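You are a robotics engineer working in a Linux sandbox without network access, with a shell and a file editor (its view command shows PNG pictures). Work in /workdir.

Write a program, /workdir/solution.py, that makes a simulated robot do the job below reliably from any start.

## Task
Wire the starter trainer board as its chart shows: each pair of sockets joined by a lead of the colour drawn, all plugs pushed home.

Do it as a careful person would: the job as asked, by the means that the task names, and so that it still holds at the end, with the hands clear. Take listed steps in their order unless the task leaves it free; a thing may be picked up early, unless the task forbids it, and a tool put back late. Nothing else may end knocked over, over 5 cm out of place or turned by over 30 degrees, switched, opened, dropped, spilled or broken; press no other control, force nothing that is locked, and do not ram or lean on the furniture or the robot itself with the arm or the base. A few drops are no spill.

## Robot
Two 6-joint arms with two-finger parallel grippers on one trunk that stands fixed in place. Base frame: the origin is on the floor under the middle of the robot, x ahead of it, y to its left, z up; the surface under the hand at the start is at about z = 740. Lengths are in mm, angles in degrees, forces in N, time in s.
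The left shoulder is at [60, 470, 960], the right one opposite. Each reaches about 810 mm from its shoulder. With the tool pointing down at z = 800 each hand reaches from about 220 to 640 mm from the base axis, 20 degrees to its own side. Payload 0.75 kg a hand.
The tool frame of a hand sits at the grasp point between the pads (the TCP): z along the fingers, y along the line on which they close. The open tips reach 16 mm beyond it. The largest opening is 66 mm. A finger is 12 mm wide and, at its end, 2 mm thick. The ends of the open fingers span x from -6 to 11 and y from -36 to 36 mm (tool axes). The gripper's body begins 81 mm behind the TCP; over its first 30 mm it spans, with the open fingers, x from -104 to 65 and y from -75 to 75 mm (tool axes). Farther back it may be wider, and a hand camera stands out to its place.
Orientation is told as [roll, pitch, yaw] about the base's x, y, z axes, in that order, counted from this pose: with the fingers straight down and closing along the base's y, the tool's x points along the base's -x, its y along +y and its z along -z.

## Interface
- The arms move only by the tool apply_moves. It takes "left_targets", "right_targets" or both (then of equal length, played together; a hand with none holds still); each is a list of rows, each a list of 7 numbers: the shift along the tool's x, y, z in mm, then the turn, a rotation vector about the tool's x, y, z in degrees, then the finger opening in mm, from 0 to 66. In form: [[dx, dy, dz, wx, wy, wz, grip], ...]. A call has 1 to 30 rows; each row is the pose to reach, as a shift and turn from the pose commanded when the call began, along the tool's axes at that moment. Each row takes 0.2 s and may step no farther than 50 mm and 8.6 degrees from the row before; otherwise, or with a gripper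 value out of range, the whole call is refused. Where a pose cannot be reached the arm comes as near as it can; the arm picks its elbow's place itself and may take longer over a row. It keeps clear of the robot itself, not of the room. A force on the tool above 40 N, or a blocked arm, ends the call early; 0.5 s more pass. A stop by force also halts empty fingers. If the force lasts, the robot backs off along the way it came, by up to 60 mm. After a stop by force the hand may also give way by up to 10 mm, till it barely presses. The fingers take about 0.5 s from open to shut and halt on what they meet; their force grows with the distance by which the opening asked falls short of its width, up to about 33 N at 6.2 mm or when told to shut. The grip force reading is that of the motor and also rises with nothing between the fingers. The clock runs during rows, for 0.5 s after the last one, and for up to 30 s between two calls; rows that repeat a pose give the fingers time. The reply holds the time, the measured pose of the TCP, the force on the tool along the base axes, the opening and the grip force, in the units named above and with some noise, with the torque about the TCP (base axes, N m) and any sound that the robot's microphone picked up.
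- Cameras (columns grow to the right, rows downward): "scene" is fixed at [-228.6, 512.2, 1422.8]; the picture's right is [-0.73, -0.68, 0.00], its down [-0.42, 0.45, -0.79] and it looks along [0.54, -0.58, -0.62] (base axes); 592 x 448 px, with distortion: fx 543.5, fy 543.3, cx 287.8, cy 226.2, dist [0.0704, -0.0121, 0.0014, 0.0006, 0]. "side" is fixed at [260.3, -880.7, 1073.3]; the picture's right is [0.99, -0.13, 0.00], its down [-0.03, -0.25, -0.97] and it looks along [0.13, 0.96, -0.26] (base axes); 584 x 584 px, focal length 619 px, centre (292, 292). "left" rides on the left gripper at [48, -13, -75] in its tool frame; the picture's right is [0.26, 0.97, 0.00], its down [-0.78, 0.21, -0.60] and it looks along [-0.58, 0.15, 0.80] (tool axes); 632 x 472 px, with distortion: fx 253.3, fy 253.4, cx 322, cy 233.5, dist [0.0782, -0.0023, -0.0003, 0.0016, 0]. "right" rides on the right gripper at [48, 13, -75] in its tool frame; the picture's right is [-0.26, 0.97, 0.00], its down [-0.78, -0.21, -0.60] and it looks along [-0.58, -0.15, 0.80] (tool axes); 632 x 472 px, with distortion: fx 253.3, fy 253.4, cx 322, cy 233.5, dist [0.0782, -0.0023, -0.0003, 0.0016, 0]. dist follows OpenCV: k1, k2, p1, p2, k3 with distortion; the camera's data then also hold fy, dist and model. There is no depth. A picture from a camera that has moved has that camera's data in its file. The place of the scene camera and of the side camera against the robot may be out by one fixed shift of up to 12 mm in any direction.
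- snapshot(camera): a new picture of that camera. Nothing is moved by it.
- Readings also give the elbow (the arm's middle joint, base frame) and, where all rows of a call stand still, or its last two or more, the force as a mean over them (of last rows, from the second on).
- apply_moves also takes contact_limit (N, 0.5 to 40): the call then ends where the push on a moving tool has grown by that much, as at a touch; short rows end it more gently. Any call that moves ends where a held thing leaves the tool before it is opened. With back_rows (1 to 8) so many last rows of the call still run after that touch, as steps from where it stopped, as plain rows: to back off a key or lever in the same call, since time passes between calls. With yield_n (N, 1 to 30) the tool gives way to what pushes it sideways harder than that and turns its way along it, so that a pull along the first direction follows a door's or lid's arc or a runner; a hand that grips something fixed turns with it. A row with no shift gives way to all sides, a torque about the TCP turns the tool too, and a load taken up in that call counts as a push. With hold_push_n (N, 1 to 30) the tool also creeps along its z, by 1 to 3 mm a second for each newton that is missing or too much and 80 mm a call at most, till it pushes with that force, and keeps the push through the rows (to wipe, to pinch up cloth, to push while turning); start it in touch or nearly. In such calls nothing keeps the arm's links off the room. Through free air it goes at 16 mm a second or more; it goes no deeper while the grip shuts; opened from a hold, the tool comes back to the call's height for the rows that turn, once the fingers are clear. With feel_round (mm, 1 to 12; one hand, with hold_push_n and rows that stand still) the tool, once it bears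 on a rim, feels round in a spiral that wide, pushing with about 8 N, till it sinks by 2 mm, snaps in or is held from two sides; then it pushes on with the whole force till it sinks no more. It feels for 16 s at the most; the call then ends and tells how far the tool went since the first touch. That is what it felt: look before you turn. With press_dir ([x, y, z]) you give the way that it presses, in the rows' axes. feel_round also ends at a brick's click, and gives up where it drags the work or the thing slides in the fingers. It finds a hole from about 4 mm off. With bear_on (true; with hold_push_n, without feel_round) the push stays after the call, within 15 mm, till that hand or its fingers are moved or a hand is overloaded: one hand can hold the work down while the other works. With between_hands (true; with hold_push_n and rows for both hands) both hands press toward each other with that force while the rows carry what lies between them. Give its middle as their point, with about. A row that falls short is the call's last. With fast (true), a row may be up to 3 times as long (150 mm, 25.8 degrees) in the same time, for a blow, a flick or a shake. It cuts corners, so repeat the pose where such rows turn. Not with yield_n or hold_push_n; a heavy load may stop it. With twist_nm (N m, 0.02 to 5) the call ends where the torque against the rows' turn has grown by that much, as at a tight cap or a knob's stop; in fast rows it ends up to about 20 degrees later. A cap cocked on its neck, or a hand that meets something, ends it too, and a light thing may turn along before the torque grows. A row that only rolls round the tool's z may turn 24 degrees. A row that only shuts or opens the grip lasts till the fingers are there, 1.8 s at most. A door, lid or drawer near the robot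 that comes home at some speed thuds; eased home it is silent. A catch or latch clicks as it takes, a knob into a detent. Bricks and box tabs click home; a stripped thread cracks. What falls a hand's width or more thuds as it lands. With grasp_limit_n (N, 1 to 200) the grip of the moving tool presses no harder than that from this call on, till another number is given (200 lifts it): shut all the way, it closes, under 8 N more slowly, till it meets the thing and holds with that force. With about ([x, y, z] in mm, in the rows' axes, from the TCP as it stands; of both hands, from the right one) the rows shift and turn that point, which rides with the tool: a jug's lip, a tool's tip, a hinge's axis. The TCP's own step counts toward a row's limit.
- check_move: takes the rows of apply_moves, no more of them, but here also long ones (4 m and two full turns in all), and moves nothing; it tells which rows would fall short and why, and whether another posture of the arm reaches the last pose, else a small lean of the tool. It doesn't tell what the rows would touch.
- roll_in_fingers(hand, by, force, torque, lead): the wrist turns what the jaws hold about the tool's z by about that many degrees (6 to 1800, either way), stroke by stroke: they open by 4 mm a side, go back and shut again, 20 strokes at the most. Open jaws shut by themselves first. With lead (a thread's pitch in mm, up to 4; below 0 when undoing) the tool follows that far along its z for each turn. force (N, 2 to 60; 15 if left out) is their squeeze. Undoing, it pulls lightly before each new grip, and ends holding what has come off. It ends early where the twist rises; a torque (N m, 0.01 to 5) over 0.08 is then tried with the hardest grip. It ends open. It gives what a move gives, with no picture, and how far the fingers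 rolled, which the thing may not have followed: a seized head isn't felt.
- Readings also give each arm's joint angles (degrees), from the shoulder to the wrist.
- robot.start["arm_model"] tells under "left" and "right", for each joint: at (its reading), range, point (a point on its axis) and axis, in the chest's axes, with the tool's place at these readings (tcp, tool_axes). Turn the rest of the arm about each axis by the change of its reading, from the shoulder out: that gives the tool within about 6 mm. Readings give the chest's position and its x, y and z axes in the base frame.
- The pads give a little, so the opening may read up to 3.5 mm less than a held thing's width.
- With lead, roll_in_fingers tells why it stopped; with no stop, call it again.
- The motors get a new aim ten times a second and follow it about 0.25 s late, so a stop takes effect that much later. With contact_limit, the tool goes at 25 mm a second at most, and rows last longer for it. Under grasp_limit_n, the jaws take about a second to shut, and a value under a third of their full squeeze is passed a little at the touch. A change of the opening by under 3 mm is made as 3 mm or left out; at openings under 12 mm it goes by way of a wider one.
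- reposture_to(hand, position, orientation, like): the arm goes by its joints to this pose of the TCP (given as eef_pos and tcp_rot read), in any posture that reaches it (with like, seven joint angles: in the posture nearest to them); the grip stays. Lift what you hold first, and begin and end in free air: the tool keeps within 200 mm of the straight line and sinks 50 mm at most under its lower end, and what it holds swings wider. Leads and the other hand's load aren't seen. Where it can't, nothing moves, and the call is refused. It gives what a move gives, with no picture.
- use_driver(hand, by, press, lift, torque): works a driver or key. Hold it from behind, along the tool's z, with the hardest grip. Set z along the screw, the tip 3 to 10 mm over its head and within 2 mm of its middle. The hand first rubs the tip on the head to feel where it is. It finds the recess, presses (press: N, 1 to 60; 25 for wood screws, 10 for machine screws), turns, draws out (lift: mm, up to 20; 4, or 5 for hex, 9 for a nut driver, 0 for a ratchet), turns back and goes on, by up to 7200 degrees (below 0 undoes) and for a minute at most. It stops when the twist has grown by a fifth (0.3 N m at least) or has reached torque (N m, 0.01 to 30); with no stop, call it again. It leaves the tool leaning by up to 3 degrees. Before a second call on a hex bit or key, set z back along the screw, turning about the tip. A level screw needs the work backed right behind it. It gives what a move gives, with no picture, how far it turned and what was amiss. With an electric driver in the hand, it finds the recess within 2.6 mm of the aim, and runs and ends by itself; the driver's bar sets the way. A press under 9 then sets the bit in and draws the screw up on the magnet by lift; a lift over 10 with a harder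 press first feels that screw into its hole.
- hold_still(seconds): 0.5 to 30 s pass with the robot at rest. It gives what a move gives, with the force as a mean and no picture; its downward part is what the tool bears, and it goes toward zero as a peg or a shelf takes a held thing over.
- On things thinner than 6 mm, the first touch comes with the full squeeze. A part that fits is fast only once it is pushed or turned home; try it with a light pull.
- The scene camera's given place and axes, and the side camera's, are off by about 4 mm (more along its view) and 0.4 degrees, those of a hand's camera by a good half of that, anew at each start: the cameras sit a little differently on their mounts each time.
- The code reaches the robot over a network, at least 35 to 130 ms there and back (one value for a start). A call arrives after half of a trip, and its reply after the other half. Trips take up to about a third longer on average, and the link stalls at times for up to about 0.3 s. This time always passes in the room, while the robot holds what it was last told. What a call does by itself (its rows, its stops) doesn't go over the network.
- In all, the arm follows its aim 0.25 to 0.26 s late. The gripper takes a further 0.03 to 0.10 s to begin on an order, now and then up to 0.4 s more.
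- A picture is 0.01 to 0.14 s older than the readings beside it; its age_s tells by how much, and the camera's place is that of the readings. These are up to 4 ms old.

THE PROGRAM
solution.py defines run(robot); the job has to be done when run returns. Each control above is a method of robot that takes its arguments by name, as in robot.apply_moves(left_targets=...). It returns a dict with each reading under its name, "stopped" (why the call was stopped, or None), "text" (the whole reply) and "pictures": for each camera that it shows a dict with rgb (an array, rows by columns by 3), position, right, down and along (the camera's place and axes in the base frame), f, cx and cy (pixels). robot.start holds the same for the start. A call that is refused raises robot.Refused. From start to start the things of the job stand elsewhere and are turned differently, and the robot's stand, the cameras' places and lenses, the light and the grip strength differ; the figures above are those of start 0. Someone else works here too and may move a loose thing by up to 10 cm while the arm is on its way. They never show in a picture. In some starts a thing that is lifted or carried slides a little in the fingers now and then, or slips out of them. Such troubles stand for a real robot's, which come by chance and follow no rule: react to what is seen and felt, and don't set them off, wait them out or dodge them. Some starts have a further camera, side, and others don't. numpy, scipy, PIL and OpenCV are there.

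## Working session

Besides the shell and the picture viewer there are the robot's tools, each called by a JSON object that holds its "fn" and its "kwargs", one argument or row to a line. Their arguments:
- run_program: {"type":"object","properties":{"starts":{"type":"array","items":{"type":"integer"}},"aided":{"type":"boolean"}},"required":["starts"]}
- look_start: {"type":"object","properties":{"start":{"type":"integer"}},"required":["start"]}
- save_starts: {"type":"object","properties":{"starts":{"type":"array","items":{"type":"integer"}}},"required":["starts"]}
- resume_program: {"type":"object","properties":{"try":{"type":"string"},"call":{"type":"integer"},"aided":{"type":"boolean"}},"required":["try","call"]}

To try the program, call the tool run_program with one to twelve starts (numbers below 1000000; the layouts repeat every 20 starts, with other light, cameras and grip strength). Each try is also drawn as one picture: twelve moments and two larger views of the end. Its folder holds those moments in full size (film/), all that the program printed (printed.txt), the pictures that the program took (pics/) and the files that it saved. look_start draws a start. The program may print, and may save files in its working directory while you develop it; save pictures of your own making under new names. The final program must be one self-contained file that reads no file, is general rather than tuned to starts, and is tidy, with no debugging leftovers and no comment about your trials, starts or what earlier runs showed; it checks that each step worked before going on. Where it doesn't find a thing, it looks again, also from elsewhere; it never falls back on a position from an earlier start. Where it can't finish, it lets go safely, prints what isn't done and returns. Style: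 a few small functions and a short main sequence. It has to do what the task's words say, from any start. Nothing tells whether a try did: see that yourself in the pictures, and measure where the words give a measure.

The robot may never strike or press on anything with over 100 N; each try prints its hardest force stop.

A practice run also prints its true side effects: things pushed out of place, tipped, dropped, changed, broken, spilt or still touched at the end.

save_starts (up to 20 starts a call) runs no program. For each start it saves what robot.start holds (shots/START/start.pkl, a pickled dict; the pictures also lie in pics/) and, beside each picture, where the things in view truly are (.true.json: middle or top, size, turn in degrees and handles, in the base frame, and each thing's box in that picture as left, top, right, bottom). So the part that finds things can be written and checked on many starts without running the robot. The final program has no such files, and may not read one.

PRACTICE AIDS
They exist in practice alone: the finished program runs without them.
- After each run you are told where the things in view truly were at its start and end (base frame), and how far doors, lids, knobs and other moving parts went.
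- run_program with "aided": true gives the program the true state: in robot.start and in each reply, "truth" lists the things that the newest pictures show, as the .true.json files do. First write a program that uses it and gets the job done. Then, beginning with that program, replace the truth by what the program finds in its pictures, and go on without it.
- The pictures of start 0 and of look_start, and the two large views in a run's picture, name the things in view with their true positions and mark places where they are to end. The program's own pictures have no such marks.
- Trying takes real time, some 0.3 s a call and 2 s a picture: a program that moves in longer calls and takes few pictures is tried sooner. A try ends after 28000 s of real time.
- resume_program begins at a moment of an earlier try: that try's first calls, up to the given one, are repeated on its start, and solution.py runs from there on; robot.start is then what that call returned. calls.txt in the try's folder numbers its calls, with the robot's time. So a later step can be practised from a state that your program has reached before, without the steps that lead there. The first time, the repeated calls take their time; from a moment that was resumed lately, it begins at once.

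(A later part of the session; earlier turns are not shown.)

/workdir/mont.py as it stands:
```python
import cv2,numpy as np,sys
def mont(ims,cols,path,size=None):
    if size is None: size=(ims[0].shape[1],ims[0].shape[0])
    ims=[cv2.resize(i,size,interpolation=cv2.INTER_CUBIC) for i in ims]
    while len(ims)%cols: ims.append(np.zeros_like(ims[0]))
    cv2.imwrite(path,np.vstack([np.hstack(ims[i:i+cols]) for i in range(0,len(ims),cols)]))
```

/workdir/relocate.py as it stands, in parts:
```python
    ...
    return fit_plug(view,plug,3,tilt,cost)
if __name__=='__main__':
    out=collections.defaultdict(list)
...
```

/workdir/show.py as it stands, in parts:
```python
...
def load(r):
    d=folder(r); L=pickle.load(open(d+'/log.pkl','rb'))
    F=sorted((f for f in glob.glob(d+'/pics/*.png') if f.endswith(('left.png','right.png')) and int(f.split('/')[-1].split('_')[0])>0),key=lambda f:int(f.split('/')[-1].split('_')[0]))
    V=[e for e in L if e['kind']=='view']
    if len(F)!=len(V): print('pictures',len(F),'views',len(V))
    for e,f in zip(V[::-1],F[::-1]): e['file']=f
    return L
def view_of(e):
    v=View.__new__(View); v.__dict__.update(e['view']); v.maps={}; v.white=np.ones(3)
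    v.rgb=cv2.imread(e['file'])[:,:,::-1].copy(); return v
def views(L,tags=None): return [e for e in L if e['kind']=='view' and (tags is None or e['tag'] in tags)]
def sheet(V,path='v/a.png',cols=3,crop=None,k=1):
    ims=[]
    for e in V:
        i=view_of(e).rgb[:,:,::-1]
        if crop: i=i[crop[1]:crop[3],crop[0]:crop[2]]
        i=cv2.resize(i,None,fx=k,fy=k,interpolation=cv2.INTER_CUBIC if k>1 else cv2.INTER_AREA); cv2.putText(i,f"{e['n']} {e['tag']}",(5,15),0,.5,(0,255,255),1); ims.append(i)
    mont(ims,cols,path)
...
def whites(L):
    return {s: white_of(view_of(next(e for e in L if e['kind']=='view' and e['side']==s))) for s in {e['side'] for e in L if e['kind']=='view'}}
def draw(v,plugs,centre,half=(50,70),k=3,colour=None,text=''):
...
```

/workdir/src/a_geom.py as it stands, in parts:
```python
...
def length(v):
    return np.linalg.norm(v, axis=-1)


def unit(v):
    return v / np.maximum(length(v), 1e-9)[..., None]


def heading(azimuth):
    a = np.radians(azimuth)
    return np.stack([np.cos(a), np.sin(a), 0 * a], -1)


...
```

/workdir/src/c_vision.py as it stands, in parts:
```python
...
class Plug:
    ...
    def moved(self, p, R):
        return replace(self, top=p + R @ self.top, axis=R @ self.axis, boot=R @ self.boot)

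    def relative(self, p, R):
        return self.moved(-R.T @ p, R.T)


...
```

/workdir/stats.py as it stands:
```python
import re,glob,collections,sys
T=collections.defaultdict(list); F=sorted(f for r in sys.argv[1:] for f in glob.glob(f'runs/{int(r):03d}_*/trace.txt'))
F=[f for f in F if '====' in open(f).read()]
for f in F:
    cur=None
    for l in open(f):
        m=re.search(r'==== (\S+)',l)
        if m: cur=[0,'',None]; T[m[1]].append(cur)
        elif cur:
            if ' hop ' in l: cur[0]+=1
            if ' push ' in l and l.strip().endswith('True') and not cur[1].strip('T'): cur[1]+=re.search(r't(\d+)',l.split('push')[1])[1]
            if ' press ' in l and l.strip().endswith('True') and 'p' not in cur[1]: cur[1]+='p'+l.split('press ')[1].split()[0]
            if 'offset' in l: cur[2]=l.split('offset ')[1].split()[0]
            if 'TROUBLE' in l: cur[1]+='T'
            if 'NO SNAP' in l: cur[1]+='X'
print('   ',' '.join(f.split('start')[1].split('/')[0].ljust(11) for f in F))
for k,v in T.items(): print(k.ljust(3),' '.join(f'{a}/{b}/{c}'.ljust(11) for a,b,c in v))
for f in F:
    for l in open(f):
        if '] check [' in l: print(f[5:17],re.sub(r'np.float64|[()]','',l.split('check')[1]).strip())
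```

{"fn": "run_program", "kwargs": {
  "starts": [314,316,400,401,403,405,406,407,408,409,413,419]
}}

```text
start 314: the program ran to its end; ended at 787 s after 512 calls; force stops 0; side effects: none; picture: runs/020_start314/film.png
truly, at the start (base frame, mm): red patch lead middle [237.0, 323.0, 750.0]; red banana plug middle [219.0, 220.0, 769.0], turned 180.0 degrees; red banana plug middle [255.0, 220.0, 769.0], turned 180.0 degrees; red patch lead middle [309.0, 323.0, 750.0]; red banana plug middle [291.0, 220.0, 769.0], turned 180.0 degrees; red banana plug middle [327.0, 220.0, 769.0], turned 180.0 degrees; blue patch lead middle [381.0, 323.0, 750.0]; blue banana plug middle [363.0, 220.0, 769.0], turned 180.0 degrees; blue banana plug middle [399.0, 220.0, 769.0], turned 180.0 degrees; green patch lead middle [453.0, 323.0, 750.0]; green banana plug middle [435.0, 220.0, 769.0], turned 180.0 degrees; green banana plug middle [471.0, 220.0, 769.0], turned 180.0 degrees; yellow patch lead middle [237.0, -323.0, 750.0]; yellow banana plug middle [219.0, -220.0, 769.0], turned 0.0 degrees; yellow banana plug middle [255.0, -220.0, 769.0], turned 0.0 degrees; yellow patch lead middle [309.0, -323.0, 750.0]
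truly, at the end (base frame, mm): red patch lead middle [284.0, 112.0, 765.0]; red banana plug middle [374.0, 18.0, 785.0], turned -100.0 degrees; red banana plug middle [374.0, 148.0, 785.0], turned -135.0 degrees; red patch lead middle [288.0, 28.0, 778.0]; red banana plug middle [374.0, -38.0, 785.0], turned -74.0 degrees; red banana plug middle [374.0, 120.0, 785.0], turned -31.0 degrees; blue patch lead middle [360.0, 180.0, 784.0]; blue banana plug middle [270.0, 125.0, 785.0], turned 155.0 degrees; blue banana plug middle [374.0, 92.0, 785.0], turned -149.0 degrees; green patch lead middle [370.0, 130.0, 781.0]; green banana plug middle [270.0, 95.0, 785.0], turned 123.0 degrees; green banana plug middle [374.0, -10.0, 785.0], turned 151.0 degrees; yellow patch lead middle [266.0, -124.0, 766.0]; yellow banana plug middle [270.0, -15.0, 785.0], turned -32.0 degrees; yellow banana plug middle [374.0, -66.0, 785.0], turned -48.0 degrees; yellow patch lead middle [296.0, -207.0, 770.0]

start 316: the program ran to its end; ended at 800 s after 548 calls; force stops 0; side effects: none; picture: runs/020_start316/film.png
truly, at the start (base frame, mm): red patch lead middle [237.0, 323.0, 750.0]; red banana plug middle [219.0, 220.0, 769.0], turned 180.0 degrees; red banana plug middle [255.0, 220.0, 769.0], turned 180.0 degrees; red patch lead middle [309.0, 323.0, 750.0]; red banana plug middle [291.0, 220.0, 769.0], turned 180.0 degrees; red banana plug middle [327.0, 220.0, 769.0], turned 180.0 degrees; blue patch lead middle [381.0, 323.0, 750.0]; blue banana plug middle [363.0, 220.0, 769.0], turned 180.0 degrees; blue banana plug middle [399.0, 220.0, 769.0], turned 180.0 degrees; green patch lead middle [453.0, 323.0, 750.0]; green banana plug middle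 [435.0, 220.0, 769.0], turned 180.0 degrees; green banana plug middle [471.0, 220.0, 769.0], turned 180.0 degrees; yellow patch lead middle [237.0, -323.0, 750.0]; yellow banana plug middle [219.0, -220.0, 769.0], turned 0.0 degrees; yellow banana plug middle [255.0, -220.0, 769.0], turned 0.0 degrees; yellow patch lead middle [309.0, -323.0, 750.0]
truly, at the end (base frame, mm): red patch lead middle [281.0, 107.0, 766.0]; red banana plug middle [374.0, 18.0, 785.0], turned -101.0 degrees; red banana plug middle [374.0, 148.0, 785.0], turned -124.0 degrees; red patch lead middle [288.0, 28.0, 775.0]; red banana plug middle [374.0, -38.0, 785.0], turned -73.0 degrees; red banana plug middle [374.0, 120.0, 785.0], turned -31.0 degrees; blue patch lead middle [357.0, 183.0, 783.0]; blue banana plug middle [270.0, 125.0, 785.0], turned 160.0 degrees; blue banana plug middle [374.0, 92.0, 785.0], turned -149.0 degrees; green patch lead middle [368.0, 131.0, 780.0]; green banana plug middle [270.0, 95.0, 785.0], turned 123.0 degrees; green banana plug middle [374.0, -10.0, 785.0], turned 157.0 degrees; yellow patch lead middle [267.0, -124.0, 766.0]; yellow banana plug middle [270.0, -15.0, 785.0], turned -30.0 degrees; yellow banana plug middle [374.0, -66.0, 785.0], turned -47.0 degrees; yellow patch lead middle [298.0, -207.0, 770.0]

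start 400: the program ran to its end; ended at 772 s after 517 calls; force stops 0; side effects: none; picture: runs/020_start400/film.png
truly, at the start (base frame, mm): red patch lead middle [237.0, 323.0, 750.0]; red banana plug middle [219.0, 220.0, 769.0], turned 180.0 degrees; red banana plug middle [255.0, 220.0, 769.0], turned 180.0 degrees; red patch lead middle [309.0, 323.0, 750.0]; red banana plug middle [291.0, 220.0, 769.0], turned 180.0 degrees; red banana plug middle [327.0, 220.0, 769.0], turned 180.0 degrees; blue patch lead middle [381.0, 323.0, 750.0]; blue banana plug middle [363.0, 220.0, 769.0], turned 180.0 degrees; blue banana plug middle [399.0, 220.0, 769.0], turned 180.0 degrees; green patch lead middle [453.0, 323.0, 750.0]; green banana plug middle [435.0, 220.0, 769.0], turned 180.0 degrees; green banana plug middle [471.0, 220.0, 769.0], turned 180.0 degrees; yellow patch lead middle [237.0, -323.0, 750.0]; yellow banana plug middle [219.0, -220.0, 769.0], turned 0.0 degrees; yellow banana plug middle [255.0, -220.0, 769.0], turned 0.0 degrees; yellow patch lead middle [309.0, -323.0, 750.0]
truly, at the end (base frame, mm): red patch lead middle [289.0, 114.0, 766.0]; red banana plug middle [374.0, 18.0, 785.0], turned -97.0 degrees; red banana plug middle [374.0, 148.0, 785.0], turned -150.0 degrees; red patch lead middle [288.0, 28.0, 775.0]; red banana plug middle [374.0, -38.0, 785.0], turned -75.0 degrees; red banana plug middle [374.0, 120.0, 785.0], turned -30.0 degrees; blue patch lead middle [359.0, 175.0, 785.0]; blue banana plug middle [270.0, 125.0, 785.0], turned 159.0 degrees; blue banana plug middle [374.0, 92.0, 785.0], turned -152.0 degrees; green patch lead middle [368.0, 131.0, 785.0]; green banana plug middle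 [270.0, 95.0, 785.0], turned 133.0 degrees; green banana plug middle [374.0, -10.0, 785.0], turned 158.0 degrees; yellow patch lead middle [266.0, -123.0, 766.0]; yellow banana plug middle [270.0, -15.0, 785.0], turned -33.0 degrees; yellow banana plug middle [374.0, -66.0, 785.0], turned -47.0 degrees; yellow patch lead middle [295.0, -207.0, 770.0]

start 401: the program ran to its end; ended at 832 s after 560 calls; force stops 0; side effects: none; picture: runs/020_start401/film.png
truly, at the start (base frame, mm): red patch lead middle [237.0, 323.0, 750.0]; red banana plug middle [219.0, 220.0, 769.0], turned 180.0 degrees; red banana plug middle [255.0, 220.0, 769.0], turned 180.0 degrees; red patch lead middle [309.0, 323.0, 750.0]; red banana plug middle [291.0, 220.0, 769.0], turned 180.0 degrees; red banana plug middle [327.0, 220.0, 769.0], turned 180.0 degrees; blue patch lead middle [381.0, 323.0, 750.0]; blue banana plug middle [363.0, 220.0, 769.0], turned 180.0 degrees; blue banana plug middle [399.0, 220.0, 769.0], turned 180.0 degrees; green patch lead middle [453.0, 323.0, 750.0]; green banana plug middle [435.0, 220.0, 769.0], turned 180.0 degrees; green banana plug middle [471.0, 220.0, 769.0], turned 180.0 degrees; yellow patch lead middle [237.0, -323.0, 750.0]; yellow banana plug middle [219.0, -220.0, 769.0], turned 0.0 degrees; yellow banana plug middle [255.0, -220.0, 769.0], turned 0.0 degrees; yellow patch lead middle [309.0, -323.0, 750.0]
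truly, at the end (base frame, mm): red patch lead middle [286.0, 110.0, 766.0]; red banana plug middle [374.0, 18.0, 785.0], turned -87.0 degrees; red banana plug middle [374.0, 148.0, 785.0], turned -139.0 degrees; red patch lead middle [288.0, 28.0, 777.0]; red banana plug middle [374.0, -38.0, 785.0], turned -73.0 degrees; red banana plug middle [374.0, 120.0, 785.0], turned -31.0 degrees; blue patch lead middle [360.0, 180.0, 785.0]; blue banana plug middle [270.0, 125.0, 785.0], turned 154.0 degrees; blue banana plug middle [374.0, 92.0, 785.0], turned -151.0 degrees; green patch lead middle [369.0, 130.0, 783.0]; green banana plug middle [270.0, 95.0, 785.0], turned 122.0 degrees; green banana plug middle [374.0, -10.0, 785.0], turned 150.0 degrees; yellow patch lead middle [271.0, -128.0, 766.0]; yellow banana plug middle [270.0, -15.0, 785.0], turned -19.0 degrees; yellow banana plug middle [374.0, -66.0, 785.0], turned -47.0 degrees; yellow patch lead middle [297.0, -207.0, 770.0]

start 403: the program ran to its end; ended at 866 s after 595 calls; force stops 0; side effects: none; picture: runs/020_start403/film.png
truly, at the start (base frame, mm): red patch lead middle [237.0, 323.0, 750.0]; red banana plug middle [219.0, 220.0, 769.0], turned 180.0 degrees; red banana plug middle [255.0, 220.0, 769.0], turned 180.0 degrees; red patch lead middle [309.0, 323.0, 750.0]; red banana plug middle [291.0, 220.0, 769.0], turned 180.0 degrees; red banana plug middle [327.0, 220.0, 769.0], turned 180.0 degrees; blue patch lead middle [381.0, 323.0, 750.0]; blue banana plug middle [363.0, 220.0, 769.0], turned 180.0 degrees; blue banana plug middle [399.0, 220.0, 769.0], turned 180.0 degrees; green patch lead middle [453.0, 323.0, 750.0]; green banana plug middle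 [435.0, 220.0, 769.0], turned 180.0 degrees; green banana plug middle [471.0, 220.0, 769.0], turned 180.0 degrees; yellow patch lead middle [237.0, -323.0, 750.0]; yellow banana plug middle [219.0, -220.0, 769.0], turned 0.0 degrees; yellow banana plug middle [255.0, -220.0, 769.0], turned 0.0 degrees; yellow patch lead middle [309.0, -323.0, 750.0]
truly, at the end (base frame, mm): red patch lead middle [281.0, 104.0, 766.0]; red banana plug middle [374.0, 18.0, 785.0], turned -87.0 degrees; red banana plug middle [374.0, 148.0, 785.0], turned -127.0 degrees; red patch lead middle [288.0, 28.0, 775.0]; red banana plug middle [374.0, -38.0, 785.0], turned -72.0 degrees; red banana plug middle [374.0, 120.0, 785.0], turned -32.0 degrees; blue patch lead middle [357.0, 187.0, 784.0]; blue banana plug middle [270.0, 125.0, 785.0], turned 159.0 degrees; blue banana plug middle [374.0, 92.0, 785.0], turned -150.0 degrees; green patch lead middle [369.0, 130.0, 781.0]; green banana plug middle [270.0, 95.0, 785.0], turned 124.0 degrees; green banana plug middle [374.0, -10.0, 785.0], turned 151.0 degrees; yellow patch lead middle [266.0, -124.0, 766.0]; yellow banana plug middle [270.0, -15.0, 785.0], turned -31.0 degrees; yellow banana plug middle [374.0, -66.0, 785.0], turned -47.0 degrees; yellow patch lead middle [297.0, -207.0, 771.0]
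245 ('NO SNAP',)
453 ('NO SNAP',)
553 ('NO SNAP',)

start 405: the program ran to its end; ended at 855 s after 547 calls; force stops 0; side effects: none; picture: runs/020_start405/film.png
truly, at the start (base frame, mm): red patch lead middle [237.0, 323.0, 750.0]; red banana plug middle [219.0, 220.0, 769.0], turned -180.0 degrees; red banana plug middle [255.0, 220.0, 769.0], turned 180.0 degrees; red patch lead middle [309.0, 323.0, 750.0]; red banana plug middle [291.0, 220.0, 769.0], turned -180.0 degrees; red banana plug middle [327.0, 220.0, 769.0], turned 180.0 degrees; blue patch lead middle [381.0, 323.0, 750.0]; blue banana plug middle [363.0, 220.0, 769.0], turned -180.0 degrees; blue banana plug middle [399.0, 220.0, 769.0], turned 180.0 degrees; green patch lead middle [453.0, 323.0, 750.0]; green banana plug middle [435.0, 220.0, 769.0], turned -180.0 degrees; green banana plug middle [471.0, 220.0, 769.0], turned 180.0 degrees; yellow patch lead middle [237.0, -323.0, 750.0]; yellow banana plug middle [219.0, -220.0, 769.0], turned 0.0 degrees; yellow banana plug middle [255.0, -220.0, 769.0], turned 0.0 degrees; yellow patch lead middle [309.0, -323.0, 750.0]
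truly, at the end (base frame, mm): red patch lead middle [281.0, 106.0, 766.0]; red banana plug middle [374.0, 18.0, 785.0], turned -96.0 degrees; red banana plug middle [374.0, 148.0, 785.0], turned -125.0 degrees; red patch lead middle [288.0, 28.0, 775.0]; red banana plug middle [374.0, -38.0, 785.0], turned -74.0 degrees; red banana plug middle [374.0, 120.0, 785.0], turned -32.0 degrees; blue patch lead middle [358.0, 189.0, 781.0]; blue banana plug middle [270.0, 125.0, 785.0], turned 156.0 degrees; blue banana plug middle [374.0, 92.0, 785.0], turned -151.0 degrees; green patch lead middle [372.0, 129.0, 777.0]; green banana plug middle [270.0, 95.0, 785.0], turned 123.0 degrees; green banana plug middle [374.0, -10.0, 785.0], turned 149.0 degrees; yellow patch lead middle [267.0, -124.0, 766.0]; yellow banana plug middle [270.0, -15.0, 785.0], turned -31.0 degrees; yellow banana plug middle [374.0, -66.0, 785.0], turned -46.0 degrees; yellow patch lead middle [299.0, -207.0, 771.0]

start 406: the program ran to its end; ended at 873 s after 558 calls; force stops 1, the hardest at 40 N; side effects: none; picture: runs/020_start406/film.png
truly, at the start (base frame, mm): red patch lead middle [237.0, 323.0, 750.0]; red banana plug middle [219.0, 220.0, 769.0], turned -180.0 degrees; red banana plug middle [255.0, 220.0, 769.0], turned 180.0 degrees; red patch lead middle [309.0, 323.0, 750.0]; red banana plug middle [291.0, 220.0, 769.0], turned -180.0 degrees; red banana plug middle [327.0, 220.0, 769.0], turned 180.0 degrees; blue patch lead middle [381.0, 323.0, 750.0]; blue banana plug middle [363.0, 220.0, 769.0], turned -180.0 degrees; blue banana plug middle [399.0, 220.0, 769.0], turned 180.0 degrees; green patch lead middle [453.0, 323.0, 750.0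]; green banana plug middle [435.0, 220.0, 769.0], turned -180.0 degrees; green banana plug middle [471.0, 220.0, 769.0], turned 180.0 degrees; yellow patch lead middle [237.0, -323.0, 750.0]; yellow banana plug middle [219.0, -220.0, 769.0], turned 0.0 degrees; yellow banana plug middle [255.0, -220.0, 769.0], turned 0.0 degrees; yellow patch lead middle [309.0, -323.0, 750.0]
truly, at the end (base frame, mm): red patch lead middle [282.0, 111.0, 766.0]; red banana plug middle [374.0, 18.0, 785.0], turned -106.0 degrees; red banana plug middle [374.0, 148.0, 785.0], turned -128.0 degrees; red patch lead middle [284.0, 18.0, 776.0]; red banana plug middle [374.0, -38.0, 785.0], turned -76.0 degrees; red banana plug middle [374.0, 120.0, 785.0], turned -34.0 degrees; blue patch lead middle [358.0, 183.0, 784.0]; blue banana plug middle [270.0, 125.0, 785.0], turned 158.0 degrees; blue banana plug middle [374.0, 92.0, 785.0], turned -149.0 degrees; green patch lead middle [372.0, 128.0, 779.0]; green banana plug middle [270.0, 95.0, 785.0], turned 120.0 degrees; green banana plug middle [374.0, -10.0, 785.0], turned 151.0 degrees; yellow patch lead middle [280.0, -140.0, 777.0]; yellow banana plug middle [282.0, -35.0, 764.0], turned -59.0 degrees; yellow banana plug middle [374.0, -66.0, 785.0], turned -46.0 degrees; yellow patch lead middle [294.0, -211.0, 770.0]
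84 ('NO SNAP',)
Not done: the yellow plug for socket 1; the plug does not snap home.
Not done: no plug is seen in socket 1.

start 407: the program ran to its end; ended at 829 s after 566 calls; force stops 0; side effects: none; picture: runs/020_start407/film.png
truly, at the start (base frame, mm): red patch lead middle [237.0, 323.0, 750.0]; red banana plug middle [219.0, 220.0, 769.0], turned 180.0 degrees; red banana plug middle [255.0, 220.0, 769.0], turned 180.0 degrees; red patch lead middle [309.0, 323.0, 750.0]; red banana plug middle [291.0, 220.0, 769.0], turned 180.0 degrees; red banana plug middle [327.0, 220.0, 769.0], turned 180.0 degrees; blue patch lead middle [381.0, 323.0, 750.0]; blue banana plug middle [363.0, 220.0, 769.0], turned 180.0 degrees; blue banana plug middle [399.0, 220.0, 769.0], turned 180.0 degrees; green patch lead middle [453.0, 323.0, 750.0]; green banana plug middle [435.0, 220.0, 769.0], turned 180.0 degrees; green banana plug middle [471.0, 220.0, 769.0], turned 180.0 degrees; yellow patch lead middle [237.0, -323.0, 750.0]; yellow banana plug middle [219.0, -220.0, 769.0], turned 0.0 degrees; yellow banana plug middle [255.0, -220.0, 769.0], turned 0.0 degrees; yellow patch lead middle [309.0, -323.0, 750.0]
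truly, at the end (base frame, mm): red patch lead middle [289.0, 116.0, 766.0]; red banana plug middle [374.0, 18.0, 785.0], turned -105.0 degrees; red banana plug middle [374.0, 148.0, 785.0], turned -150.0 degrees; red patch lead middle [288.0, 28.0, 778.0]; red banana plug middle [374.0, -38.0, 785.0], turned -75.0 degrees; red banana plug middle [374.0, 120.0, 785.0], turned -32.0 degrees; blue patch lead middle [354.0, 188.0, 787.0]; blue banana plug middle [270.0, 125.0, 785.0], turned 160.0 degrees; blue banana plug middle [374.0, 92.0, 785.0], turned -152.0 degrees; green patch lead middle [371.0, 128.0, 782.0]; green banana plug middle [270.0, 95.0, 785.0], turned 112.0 degrees; green banana plug middle [374.0, -10.0, 785.0], turned 153.0 degrees; yellow patch lead middle [267.0, -124.0, 766.0]; yellow banana plug middle [270.0, -15.0, 785.0], turned -31.0 degrees; yellow banana plug middle [374.0, -66.0, 785.0], turned -46.0 degrees; yellow patch lead middle [299.0, -207.0, 770.0]

start 408: the program ran to its end; ended at 838 s after 541 calls; force stops 0; side effects: none; picture: runs/020_start408/film.png
truly, at the start (base frame, mm): red patch lead middle [237.0, 323.0, 750.0]; red banana plug middle [219.0, 220.0, 769.0], turned -180.0 degrees; red banana plug middle [255.0, 220.0, 769.0], turned 180.0 degrees; red patch lead middle [309.0, 323.0, 750.0]; red banana plug middle [291.0, 220.0, 769.0], turned -180.0 degrees; red banana plug middle [327.0, 220.0, 769.0], turned 180.0 degrees; blue patch lead middle [381.0, 323.0, 750.0]; blue banana plug middle [363.0, 220.0, 769.0], turned -180.0 degrees; blue banana plug middle [399.0, 220.0, 769.0], turned 180.0 degrees; green patch lead middle [453.0, 323.0, 750.0]; green banana plug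 middle [435.0, 220.0, 769.0], turned -180.0 degrees; green banana plug middle [471.0, 220.0, 769.0], turned 180.0 degrees; yellow patch lead middle [237.0, -323.0, 750.0]; yellow banana plug middle [219.0, -220.0, 769.0], turned 0.0 degrees; yellow banana plug middle [255.0, -220.0, 769.0], turned 0.0 degrees; yellow patch lead middle [309.0, -323.0, 750.0]
truly, at the end (base frame, mm): red patch lead middle [282.0, 112.0, 765.0]; red banana plug middle [374.0, 18.0, 785.0], turned -112.0 degrees; red banana plug middle [374.0, 148.0, 785.0], turned -127.0 degrees; red patch lead middle [287.0, 28.0, 777.0]; red banana plug middle [374.0, -38.0, 785.0], turned -74.0 degrees; red banana plug middle [374.0, 120.0, 785.0], turned -31.0 degrees; blue patch lead middle [357.0, 183.0, 781.0]; blue banana plug middle [270.0, 125.0, 785.0], turned 161.0 degrees; blue banana plug middle [374.0, 92.0, 785.0], turned -152.0 degrees; green patch lead middle [371.0, 130.0, 777.0]; green banana plug middle [270.0, 95.0, 785.0], turned 128.0 degrees; green banana plug middle [374.0, -10.0, 785.0], turned 153.0 degrees; yellow patch lead middle [266.0, -124.0, 765.0]; yellow banana plug middle [270.0, -15.0, 785.0], turned -32.0 degrees; yellow banana plug middle [374.0, -66.0, 785.0], turned -46.0 degrees; yellow patch lead middle [298.0, -208.0, 770.0]

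start 409: the program ran to its end; ended at 794 s after 550 calls; force stops 0; side effects: none; picture: runs/020_start409/film.png
truly, at the start (base frame, mm): red patch lead middle [237.0, 323.0, 750.0]; red banana plug middle [219.0, 220.0, 769.0], turned -180.0 degrees; red banana plug middle [255.0, 220.0, 769.0], turned 180.0 degrees; red patch lead middle [309.0, 323.0, 750.0]; red banana plug middle [291.0, 220.0, 769.0], turned -180.0 degrees; red banana plug middle [327.0, 220.0, 769.0], turned 180.0 degrees; blue patch lead middle [381.0, 323.0, 750.0]; blue banana plug middle [363.0, 220.0, 769.0], turned -180.0 degrees; blue banana plug middle [399.0, 220.0, 769.0], turned 180.0 degrees; green patch lead middle [453.0, 323.0, 750.0]; green banana plug middle [435.0, 220.0, 769.0], turned -180.0 degrees; green banana plug middle [471.0, 220.0, 769.0], turned 180.0 degrees; yellow patch lead middle [237.0, -323.0, 750.0]; yellow banana plug middle [219.0, -220.0, 769.0], turned 0.0 degrees; yellow banana plug middle [255.0, -220.0, 769.0], turned 0.0 degrees; yellow patch lead middle [309.0, -323.0, 750.0]
truly, at the end (base frame, mm): red patch lead middle [281.0, 108.0, 766.0]; red banana plug middle [374.0, 18.0, 785.0], turned -101.0 degrees; red banana plug middle [374.0, 148.0, 785.0], turned -124.0 degrees; red patch lead middle [290.0, 29.0, 777.0]; red banana plug middle [374.0, -38.0, 786.0], turned -79.0 degrees; red banana plug middle [374.0, 120.0, 785.0], turned -23.0 degrees; blue patch lead middle [358.0, 188.0, 782.0]; blue banana plug middle [270.0, 125.0, 785.0], turned 155.0 degrees; blue banana plug middle [374.0, 92.0, 785.0], turned -153.0 degrees; green patch lead middle [368.0, 131.0, 779.0]; green banana plug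 middle [270.0, 95.0, 785.0], turned 123.0 degrees; green banana plug middle [374.0, -10.0, 785.0], turned 158.0 degrees; yellow patch lead middle [263.0, -121.0, 766.0]; yellow banana plug middle [270.0, -15.0, 785.0], turned -42.0 degrees; yellow banana plug middle [374.0, -66.0, 785.0], turned -49.0 degrees; yellow patch lead middle [297.0, -207.0, 770.0]

start 413: the program ran to its end; ended at 835 s after 571 calls; force stops 0; side effects: none; picture: runs/020_start413/film.png
truly, at the start (base frame, mm): red patch lead middle [237.0, 323.0, 750.0]; red banana plug middle [219.0, 220.0, 769.0], turned 180.0 degrees; red banana plug middle [255.0, 220.0, 769.0], turned 180.0 degrees; red patch lead middle [309.0, 323.0, 750.0]; red banana plug middle [291.0, 220.0, 769.0], turned 180.0 degrees; red banana plug middle [327.0, 220.0, 769.0], turned 180.0 degrees; blue patch lead middle [381.0, 323.0, 750.0]; blue banana plug middle [363.0, 220.0, 769.0], turned 180.0 degrees; blue banana plug middle [399.0, 220.0, 769.0], turned 180.0 degrees; green patch lead middle [453.0, 323.0, 750.0]; green banana plug middle [435.0, 220.0, 769.0], turned 180.0 degrees; green banana plug middle [471.0, 220.0, 769.0], turned 180.0 degrees; yellow patch lead middle [237.0, -323.0, 750.0]; yellow banana plug middle [219.0, -220.0, 769.0], turned 0.0 degrees; yellow banana plug middle [255.0, -220.0, 769.0], turned 0.0 degrees; yellow patch lead middle [309.0, -323.0, 750.0]
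truly, at the end (base frame, mm): red patch lead middle [281.0, 107.0, 766.0]; red banana plug middle [374.0, 18.0, 785.0], turned -102.0 degrees; red banana plug middle [374.0, 148.0, 785.0], turned -126.0 degrees; red patch lead middle [287.0, 30.0, 775.0]; red banana plug middle [374.0, -38.0, 785.0], turned -79.0 degrees; red banana plug middle [374.0, 120.0, 785.0], turned -31.0 degrees; blue patch lead middle [356.0, 183.0, 782.0]; blue banana plug middle [270.0, 125.0, 785.0], turned 164.0 degrees; blue banana plug middle [374.0, 92.0, 785.0], turned -151.0 degrees; green patch lead middle [368.0, 131.0, 779.0]; green banana plug middle [270.0, 95.0, 785.0], turned 123.0 degrees; green banana plug middle [374.0, -10.0, 785.0], turned 155.0 degrees; yellow patch lead middle [267.0, -124.0, 766.0]; yellow banana plug middle [270.0, -15.0, 785.0], turned -31.0 degrees; yellow banana plug middle [374.0, -66.0, 785.0], turned -45.0 degrees; yellow patch lead middle [299.0, -207.0, 770.0]

start 419: the program ran to its end; ended at 780 s after 525 calls; force stops 0; side effects: none; picture: runs/020_start419/film.png
truly, at the start (base frame, mm): red patch lead middle [237.0, 323.0, 750.0]; red banana plug middle [219.0, 220.0, 769.0], turned 180.0 degrees; red banana plug middle [255.0, 220.0, 769.0], turned 180.0 degrees; red patch lead middle [309.0, 323.0, 750.0]; red banana plug middle [291.0, 220.0, 769.0], turned 180.0 degrees; red banana plug middle [327.0, 220.0, 769.0], turned 180.0 degrees; blue patch lead middle [381.0, 323.0, 750.0]; blue banana plug middle [363.0, 220.0, 769.0], turned 180.0 degrees; blue banana plug middle [399.0, 220.0, 769.0], turned 180.0 degrees; green patch lead middle [453.0, 323.0, 750.0]; green banana plug middle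 [435.0, 220.0, 769.0], turned 180.0 degrees; green banana plug middle [471.0, 220.0, 769.0], turned 180.0 degrees; yellow patch lead middle [237.0, -323.0, 750.0]; yellow banana plug middle [219.0, -220.0, 769.0], turned 0.0 degrees; yellow banana plug middle [255.0, -220.0, 769.0], turned 0.0 degrees; yellow patch lead middle [309.0, -323.0, 750.0]
truly, at the end (base frame, mm): red patch lead middle [291.0, 115.0, 766.0]; red banana plug middle [374.0, 18.0, 785.0], turned -96.0 degrees; red banana plug middle [374.0, 148.0, 785.0], turned -155.0 degrees; red patch lead middle [288.0, 28.0, 778.0]; red banana plug middle [374.0, -38.0, 785.0], turned -73.0 degrees; red banana plug middle [374.0, 120.0, 785.0], turned -32.0 degrees; blue patch lead middle [359.0, 181.0, 788.0]; blue banana plug middle [270.0, 125.0, 785.0], turned 155.0 degrees; blue banana plug middle [374.0, 92.0, 785.0], turned -153.0 degrees; green patch lead middle [369.0, 130.0, 785.0]; green banana plug middle [270.0, 95.0, 785.0], turned 122.0 degrees; green banana plug middle [374.0, -10.0, 785.0], turned 155.0 degrees; yellow patch lead middle [271.0, -128.0, 766.0]; yellow banana plug middle [270.0, -15.0, 785.0], turned -19.0 degrees; yellow banana plug middle [374.0, -66.0, 785.0], turned -45.0 degrees; yellow patch lead middle [297.0, -206.0, 771.0]
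```

```bash
cd /workdir; sed -n '/==== 1 /,/==== 96/p' runs/020_start406/trace.txt | cut -c1-200; sed -n '/==== 95 /,/==== +B/p' runs/020_start409/trace.txt | cut -c1-170; python stats.py 20 | head -17; grep -h pulled runs/020_*/trace.txt | grep -v "pulled 0" ; grep -h "real time" runs/020_*/trace.txt | tail -2; python - <<'EOF'
from show import *
L=load('20_406')
V=[e for e in views(L) if 44<=e['n']<=110]
print([(e['n'],e['tag']) for e in V])
sheet(V[1:10],'v/a.png',cols=3,crop=(150,20,500,300),k=1.7)
EOF
```

```text
[42 76s] ==== 1 right yellow
[46 85s] locate [ 217.06 -222.17  792.04] [-0.04 -0.05  1.  ] foot [1.85 1.34 0.1 ] boot -93 score 0.61
[47 85s] check right hand would fall short: row 2 (row 2: the arm would meet the robot's body; short by 33.0 mm and 0.0 degrees; another posture of the arm reaches the last po
[48 85s] check right hand would fall short: row 3 (row 3: the arm would meet the robot's body; short by 10.0 mm and 0.0 degrees; another posture of the arm reaches the last po
[49 85s] check right hand would fall short: row 2 (row 2: the arm would meet the robot's body; short by 29.0 mm and 0.0 degrees; another posture of the arm reaches the last po
[50 85s] offset -60
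[52 90s] locate [ 217.49 -222.54  791.97] [-0.01 -0.01  1.  ] foot [ 1.46 -0.39 -0.03] boot -93 score 0.53
[55 94s] settle 2 [0.22 0.13 0.91]
[56 95s] closed 10.5 [ 0.01 -0.16  1.14]
[57 97s] pulled 0 [ 0.39  0.17 29.03] [-1.8, -0.4, -9.0]
[60 103s] held 10.5 [ 1.54 -0.13  1.88] tip [10.11 -0.77 47.07] [-2.03 -0.77  1.52] score 0.27
[69 113s] settle 7 [-0.94  0.53  0.15]
[71 115s] hop 0 ring [-0.26 -0.2   0.  ] pushed [ 0.94 -2.27 -1.79]
[73 116s] held 10.5 [6.7 0.5 4.7] tip [ 5.38 -1.48 50.63] [-4.72 -0.72  3.57] score 0.32
[76 120s] settle 2 [-0.11 -0.07 -0.53]
[78 122s] hop 1 ring [-0.05 -0.19  0.  ] pushed [ 0.24 -3.3  -5.84]
[79 124s] push t12 [-1.5   0.35 -7.29] [-4.3, -4.0, 16.9] 32.8 False
[80 126s] push t16 [ -2.02  -9.22 -22.91] [3.7, 8.9, -0.6] 32.2 False
[81 129s] push t18 [ -2.29  -4.05 -26.42] [4.4, 11.8, 11.7] 33.2 False
[82 132s] push t20 [ -4.37  -5.71 -33.29] [2.9, 12.2, 8.8] 33.2 False
[83 134s] !! apply_moves ['stopped in row 7 (right hand): the force on the tool passed its limit at 40 N (the readings are from after the stop); the commanded pose is now the measured one']
[84 134s] NO SNAP
[90 144s] locate [272.44 -17.15 810.08] [-0.   -0.01  1.  ] foot [2.42 0.49 0.08] boot -21 score 0.03
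[93 148s] locate [270.78 -20.79 809.82] [ 0.02 -0.09  1.  ] foot [ 0.01 -0.73 -0.05] boot 3 score 0.03
[96 152s] locate [270.29 -17.8  810.01] [ 0.01 -0.01  1.  ] foot [-0.01 -0.1   0.01] boot 33 score 0.02
[101 160s] ==== 96 right yellow
[349 508s] ==== 95 left red
[351 511s] locate [289.95 219.59 792.06] [-0.01 -0.01  1.  ] foot [-0.65 -0.06  0.06] boot 93 score 0.67
[352 511s] offset -45
[354 515s] locate [289.92 220.27 792.  ] [ 0.   -0.01  1.  ] foot [-1.18  0.57  0.  ] boot 90 score 0.55
[356 518s] settle 1 [-0.44  0.31 -0.58]
[357 519s] closed 10.5 [-0.34  0.31 -0.78]
[358 521s] pulled 0 [ 0.35 -0.58 28.78] [-2.3, 0.1, -7.4]
[361 528s] held 10.5 [-0.24 -0.12 -0.76] tip [12.42  0.02 43.47] [ 0.53  0.02 -0.15] score 0.42
[364 531s] settle 2 [ 0.27  0.51 -3.09]
[366 534s] hop 0 ring [-1.   -0.07  0.  ] pushed [-1.3   1.53 -7.72]
[367 535s] push t12 [ -0.9    0.75 -11.5 ] [4.7, -11.3, 17.6] 26.0 False
[368 537s] push t16 [ -0.83   1.28 -17.41] [-4.0, 7.8, 13.9] 26.2 True
[369 540s] push t18 [ -1.6    1.05 -19.38] [-5.7, 9.7, 18.8] 26.1 True
[369 540s] SNAP
[373 545s] ==== +B left red
    314         316         400         401         403         405         406         407         408         409         413         419        
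1   1/18/-45    1/16/-45    1/16/-45    1/18/-60    1/18/-45    1/16/-45    2/X/-60     1/16/-45    1/16/-45    1/12/-60    2/16/-45    1/16/-60   
96  1/18/-45    1/16/-45    1/18/-45    1/18/-45    1/16/-45    1/16/-45    1/16/-45    1/18/-45    1/18/-45    1/18/-45    1/18/-45    1/20/-45   
4   1/20/45     1/18/45     2/18/45     1/18/45     2/18/45     2/16/45     1/18/45     1/18/45     1/18/45     1/18/45     2/18/45     1/18/45    
A1  1/20/-45    1/18/-45    1/16/-45    1/26/-45    1/16/-45    1/18/-45    1/20/-45    1/20/-45    1/20/-45    1/18/-45    1/16/-45    1/18/-45   
0B  1/18/60     1/16/60     1/16/60     1/23/60     3/26/60     2/16/90     1/16/60     1/16/60     1/16/60     1/20/60     1/18/60     1/18/60    
A2  1/18/90     1/18/90     1/20/90     2/20/90     1/Xp24/90   5/16/-45    1/16/-45    2/18/-45    2/16/-45    1/20/90     1/23/90     4/16/90    
3   1/16/45     2/16/45     1/18/45     1/16/45     1/16/45     1/16/45     1/16/45     2/16/45     1/20/45     1/16/45     1/16/45     1/16/45    
2   1/16/-45    1/16/-45    1/16/-45    1/12/-45    1/18/-45    1/16/-45    1/16/-45    2/16/-45    1/16/-45    1/16/-45    1/16/-45    1/16/-45   
97  1/18/-60    1/23/-60    1/18/-45    1/18/-45    1/18/-45    1/20/-60    1/20/-60    1/26/-60    1/18/-60    1/23/-45    1/18/-60    1/23/-45   
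+A  1/16/-90    1/16/-90    1/16/-90    1/16/-90    1/16/-90    1/16/-90    1/16/-90    1/16/-90    1/16/-90    1/16/-90    1/18/-90    1/16/-90   
95  1/16/-45    1/18/-45    1/18/-45    1/16/-45    1/16/-45    1/18/-45    1/18/-45    2/18/-45    1/18/-45    1/16/-45    1/18/-45    1/16/-45   
+B  1/18/-120   1/18/-120   1/18/-120   1/20/-120   1/20/-120   1/20/-120   2/20/-120   1/23/-120   2/23/-120   2/23/-120   1/26/-120   1/20/-120  
X2  1/20/45     1/16/45     1/18/45     1/20/45     1/Xp12/45   1/20/45     1/18/45     1/18/45     1/20/45     1/18/45     2/20/45     1/20/45    
0A  1/16/-45    1/20/-45    1/18/-45    1/16/-45    1/18/-45    1/16/-45    1/20/-45    1/16/-45    1/18/-45    1/16/-45    1/20/-45    1/18/-45   
X1  1/20/45     1/18/45     1/16/45     1/18/45     1/23/45     1/20/45     1/18/45     1/20/60     1/20/45     1/16/45     1/16/45     1/18/45    
98  1/16/45     1/23/45     1/18/45     2/20/45     1/Xp6/45    1/26/45     1/18/45     1/20/45     1/26/45     1/18/45     1/18/45     1/20/45    
[211 320s] pulled 12 [-0.75 -4.75 16.84] [9.8, 0.3, -17.6]
[212 322s] pulled -12 [-3.42  4.   26.37] [4.9, 1.8, -7.0]
[193 289s] pulled 12 [ 0.47 -1.86 17.54] [7.0, -0.6, -17.6]
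[194 291s] pulled -12 [-0.87  6.77 28.13] [3.2, 2.1, -6.7]
[571 835s] real time 1450.461365222931 MB 245
[525 780s] real time 1320.665557384491 MB 244
[(46, 'take'), (52, 'take'), (60, 'enter'), (73, 'enter'), (90, 'press_top'), (93, 'press_top'), (96, 'press_top'), (103, 'take'), (106, 'take')]
```

View /workdir/v/a.png

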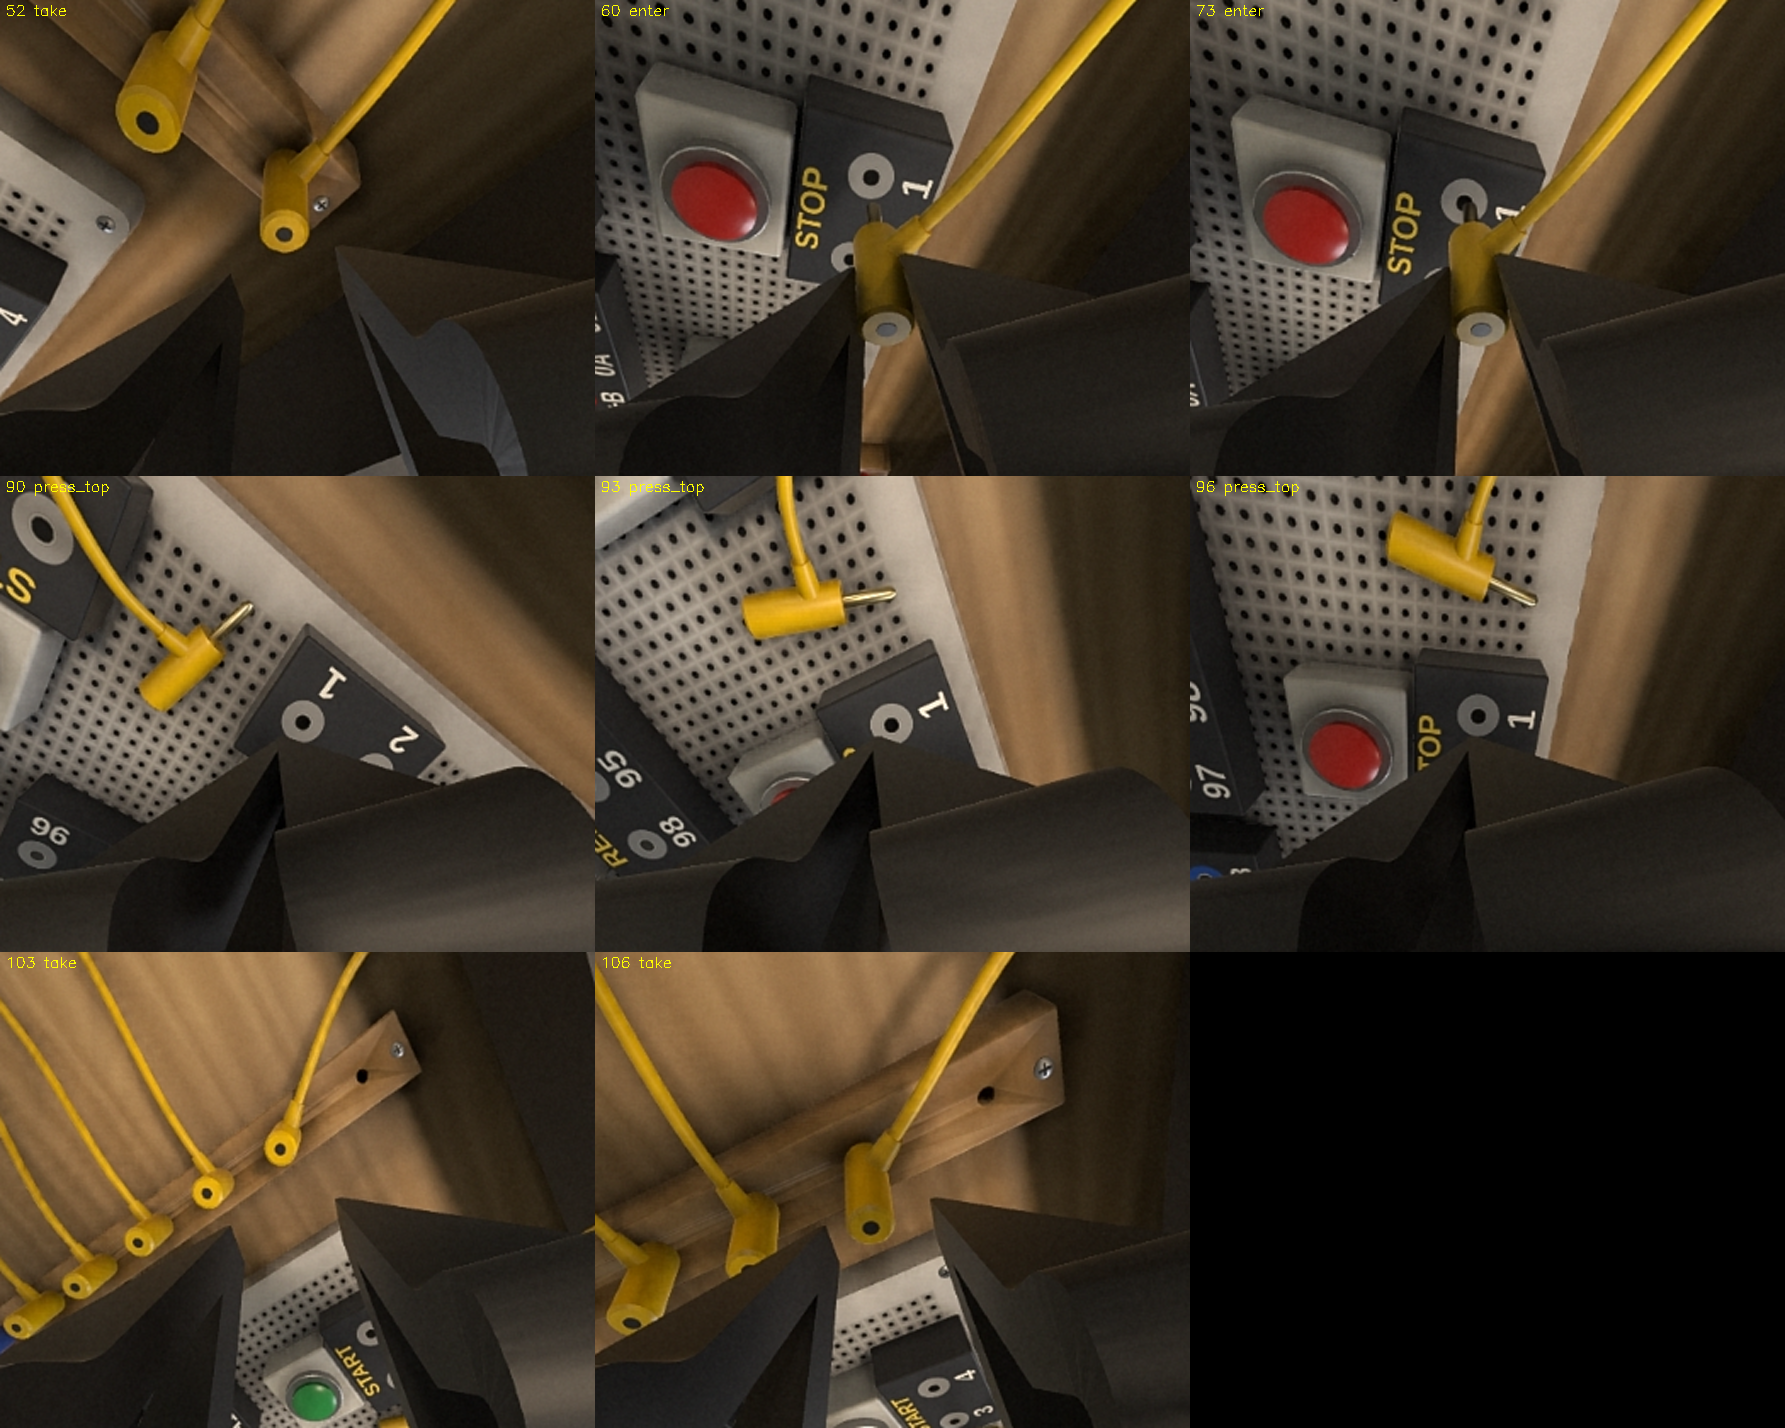

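```bash
cd /workdir && cat > helds.py <<'EOF'
from show import *
import glob,collections
def collect(pattern):
    out=[]
    for d in sorted(glob.glob(pattern+'/log.pkl')):
        r=d.split('/')[1]; r=r[:3]+'_'+r.split('start')[1]
        L=load(r); W=whites(L)
        for i,e in enumerate(L):
            if e['kind']=='view': V=e
            if e['kind']!='trace': continue
            a=e['args']
            if a[0]=='====': name,side,colour=a[1:4]
            if a[0]=='locate': seen=Plug(colour,a[1],a[2],heading(0))
            if a[0]=='closed':
                mv=[x for x in L[i-3:i] if x['kind']=='move'][-1]
                h=seen.relative(*mv['pose']); first=replace(h,top=h.top*[1,0,1],axis=unit(h.axis*[1,0,1])); k=0; before=first
            if a[0]=='held':
                new=Plug(colour,a[2],unit(a[2]-a[4]),heading(0))
                out.append(dict(run=r,name=name,k=k,view=V,white=W[side],first=first,before=before,new=new,score=float(a[-1].split()[1]))); k+=1; before=new
            if a[0]=='hop': out[-1]['pushed']=a[-1]; out[-1]['ring']=a[3]
            if a[0]=='push' and a[1]=='t12': out[-1]['t12']=a[2]
    return out
def view_for(c):
    v=view_of(c['view']); v.white=c['white']; return v
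def gallery(C,key='new',path='v/a.png',cols=8):
    ims=[]
    for c in C:
        v=view_for(c); p,R=c['view']['pose']; P=[c['first'].moved(p,R),c[key].moved(p,R)]
        t=f"{c['run']} {c['name']} {c['k']}"
        ims.append(np.vstack([draw(v,P[1:],p+R[:,2]*13,(36,52),3.2,text=t),draw(v,P,p+R[:,2]*13,(36,52),3.2,colour=c['first'].colour,text='%.2f'%c['score'])]))
    mont(ims,cols,path)
if __name__=='__main__':
    C=collect('runs/01[789]_*')+collect('runs/020_*'); pickle.dump(C,open('helds.pkl','wb'))
    print(len(C))
    dt=np.array([c['new'].top-c['first'].top for c in C]); dp=np.array([c['new'].tip-c['first'].tip for c in C]); s=np.array([c['score'] for c in C])
    print('score pct',np.percentile(s,[0,1,5,25,50,75,100]))
    for q in (0,1,5,50,95,99,100): print(q,np.percentile(dt,q,0),np.percentile(dp,q,0))
    t12=np.array([c['t12'] for c in C if 't12' in c]); print('t12',np.percentile(t12[:,2],[0,1,5,50,95,99,100]))
    a=np.array([c['pushed'][2] for c in C if 't12' in c]); b=np.array([c['pushed'][2] for c in C if 't12' not in c and 'pushed' in c])
    print('in',np.histogram(a,np.arange(-12,4))[0],'\nout',np.histogram(b,np.arange(-12,4))[0])
    o=np.argsort(-length(dt)); seen=set(); pick=[]
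    for i in o:
        if (C[i]['run'],C[i]['name']) not in seen and len(pick)<16: pick.append(i); seen.add((C[i]['run'],C[i]['name'])); print(C[i]['run'],C[i]['name'],C[i]['k'],dt[i],dp[i],s[i])
    gallery([C[i] for i in pick])
EOF
python helds.py
```

```text
735
score pct [0.25 0.29 0.35 0.43 0.47 0.51 0.65]
0 [-3.   -1.54 -2.03] [-6.75 -1.48 -7.23]
1 [-1.31 -1.13 -0.87] [-4.44 -1.11 -3.4 ]
5 [-0.78 -0.56 -0.53] [-1.46 -0.79 -1.17]
50 [-0.05  0.1  -0.01] [ 0.28  0.09 -0.12]
95 [0.68 0.75 0.47] [2.18 1.04 0.78]
99 [1.3  1.25 0.75] [7.18 1.52 1.58]
100 [6.5  2.24 3.57] [9.09 2.46 5.08]
t12 [-16.19 -14.72 -12.49 -10.22  -8.15  -7.22  -6.32]
in [  0   0  11  31  81 110 271 101  17   0   0   0   0   0   0] 
out [ 0  0  0  0  0  0  0  0 17 11 23 50 11  0  1]
020_406 1 1 [6.5  0.5  3.57] [-6.75 -1.48  5.08] 0.32
018_209 2 0 [ 3.3  -0.66  2.04] [-5.82 -0.54  3.74] 0.44
020_401 A2 0 [-3.    0.55 -2.03] [ 9.09  0.52 -7.23] 0.44
020_419 A2 3 [-2.17  0.13 -1.45] [ 8.55  0.65 -5.85] 0.47
019_310 98 0 [0.88 2.24 0.25] [1.08 0.93 0.18] 0.56
018_203 0B 0 [-1.04 -1.53 -0.88] [ 0.04 -0.71 -1.25] 0.54
017_107 A2 0 [1.4  0.77 1.09] [-0.6   1.05  1.59] 0.46
017_110 A2 0 [-0.75 -1.54 -0.72] [-1.   -0.56 -0.66] 0.51
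019_315 95 0 [1.51 0.01 0.94] [-1.17  0.33  1.53] 0.43
020_403 0B 2 [-1.25 -0.8  -0.83] [ 0.46 -0.48 -1.34] 0.57
020_413 A2 0 [-1.36  0.28 -0.83] [ 1.42  0.24 -1.69] 0.61
020_413 98 0 [1.26 0.67 0.75] [-1.25  0.2   1.32] 0.61
019_317 1 0 [1.31 0.08 0.89] [ 0.83 -0.07  1.  ] 0.47
019_310 0B 0 [-1.33 -0.16 -0.85] [ 1.43 -0.42 -1.69] 0.56
019_310 0A 1 [-0.66  1.29 -0.59] [ 1.02  1.39 -1.06] 0.46
017_119 A2 0 [ 1.19 -0.79  0.62] [-5.22 -0.01  1.7 ] 0.65
```

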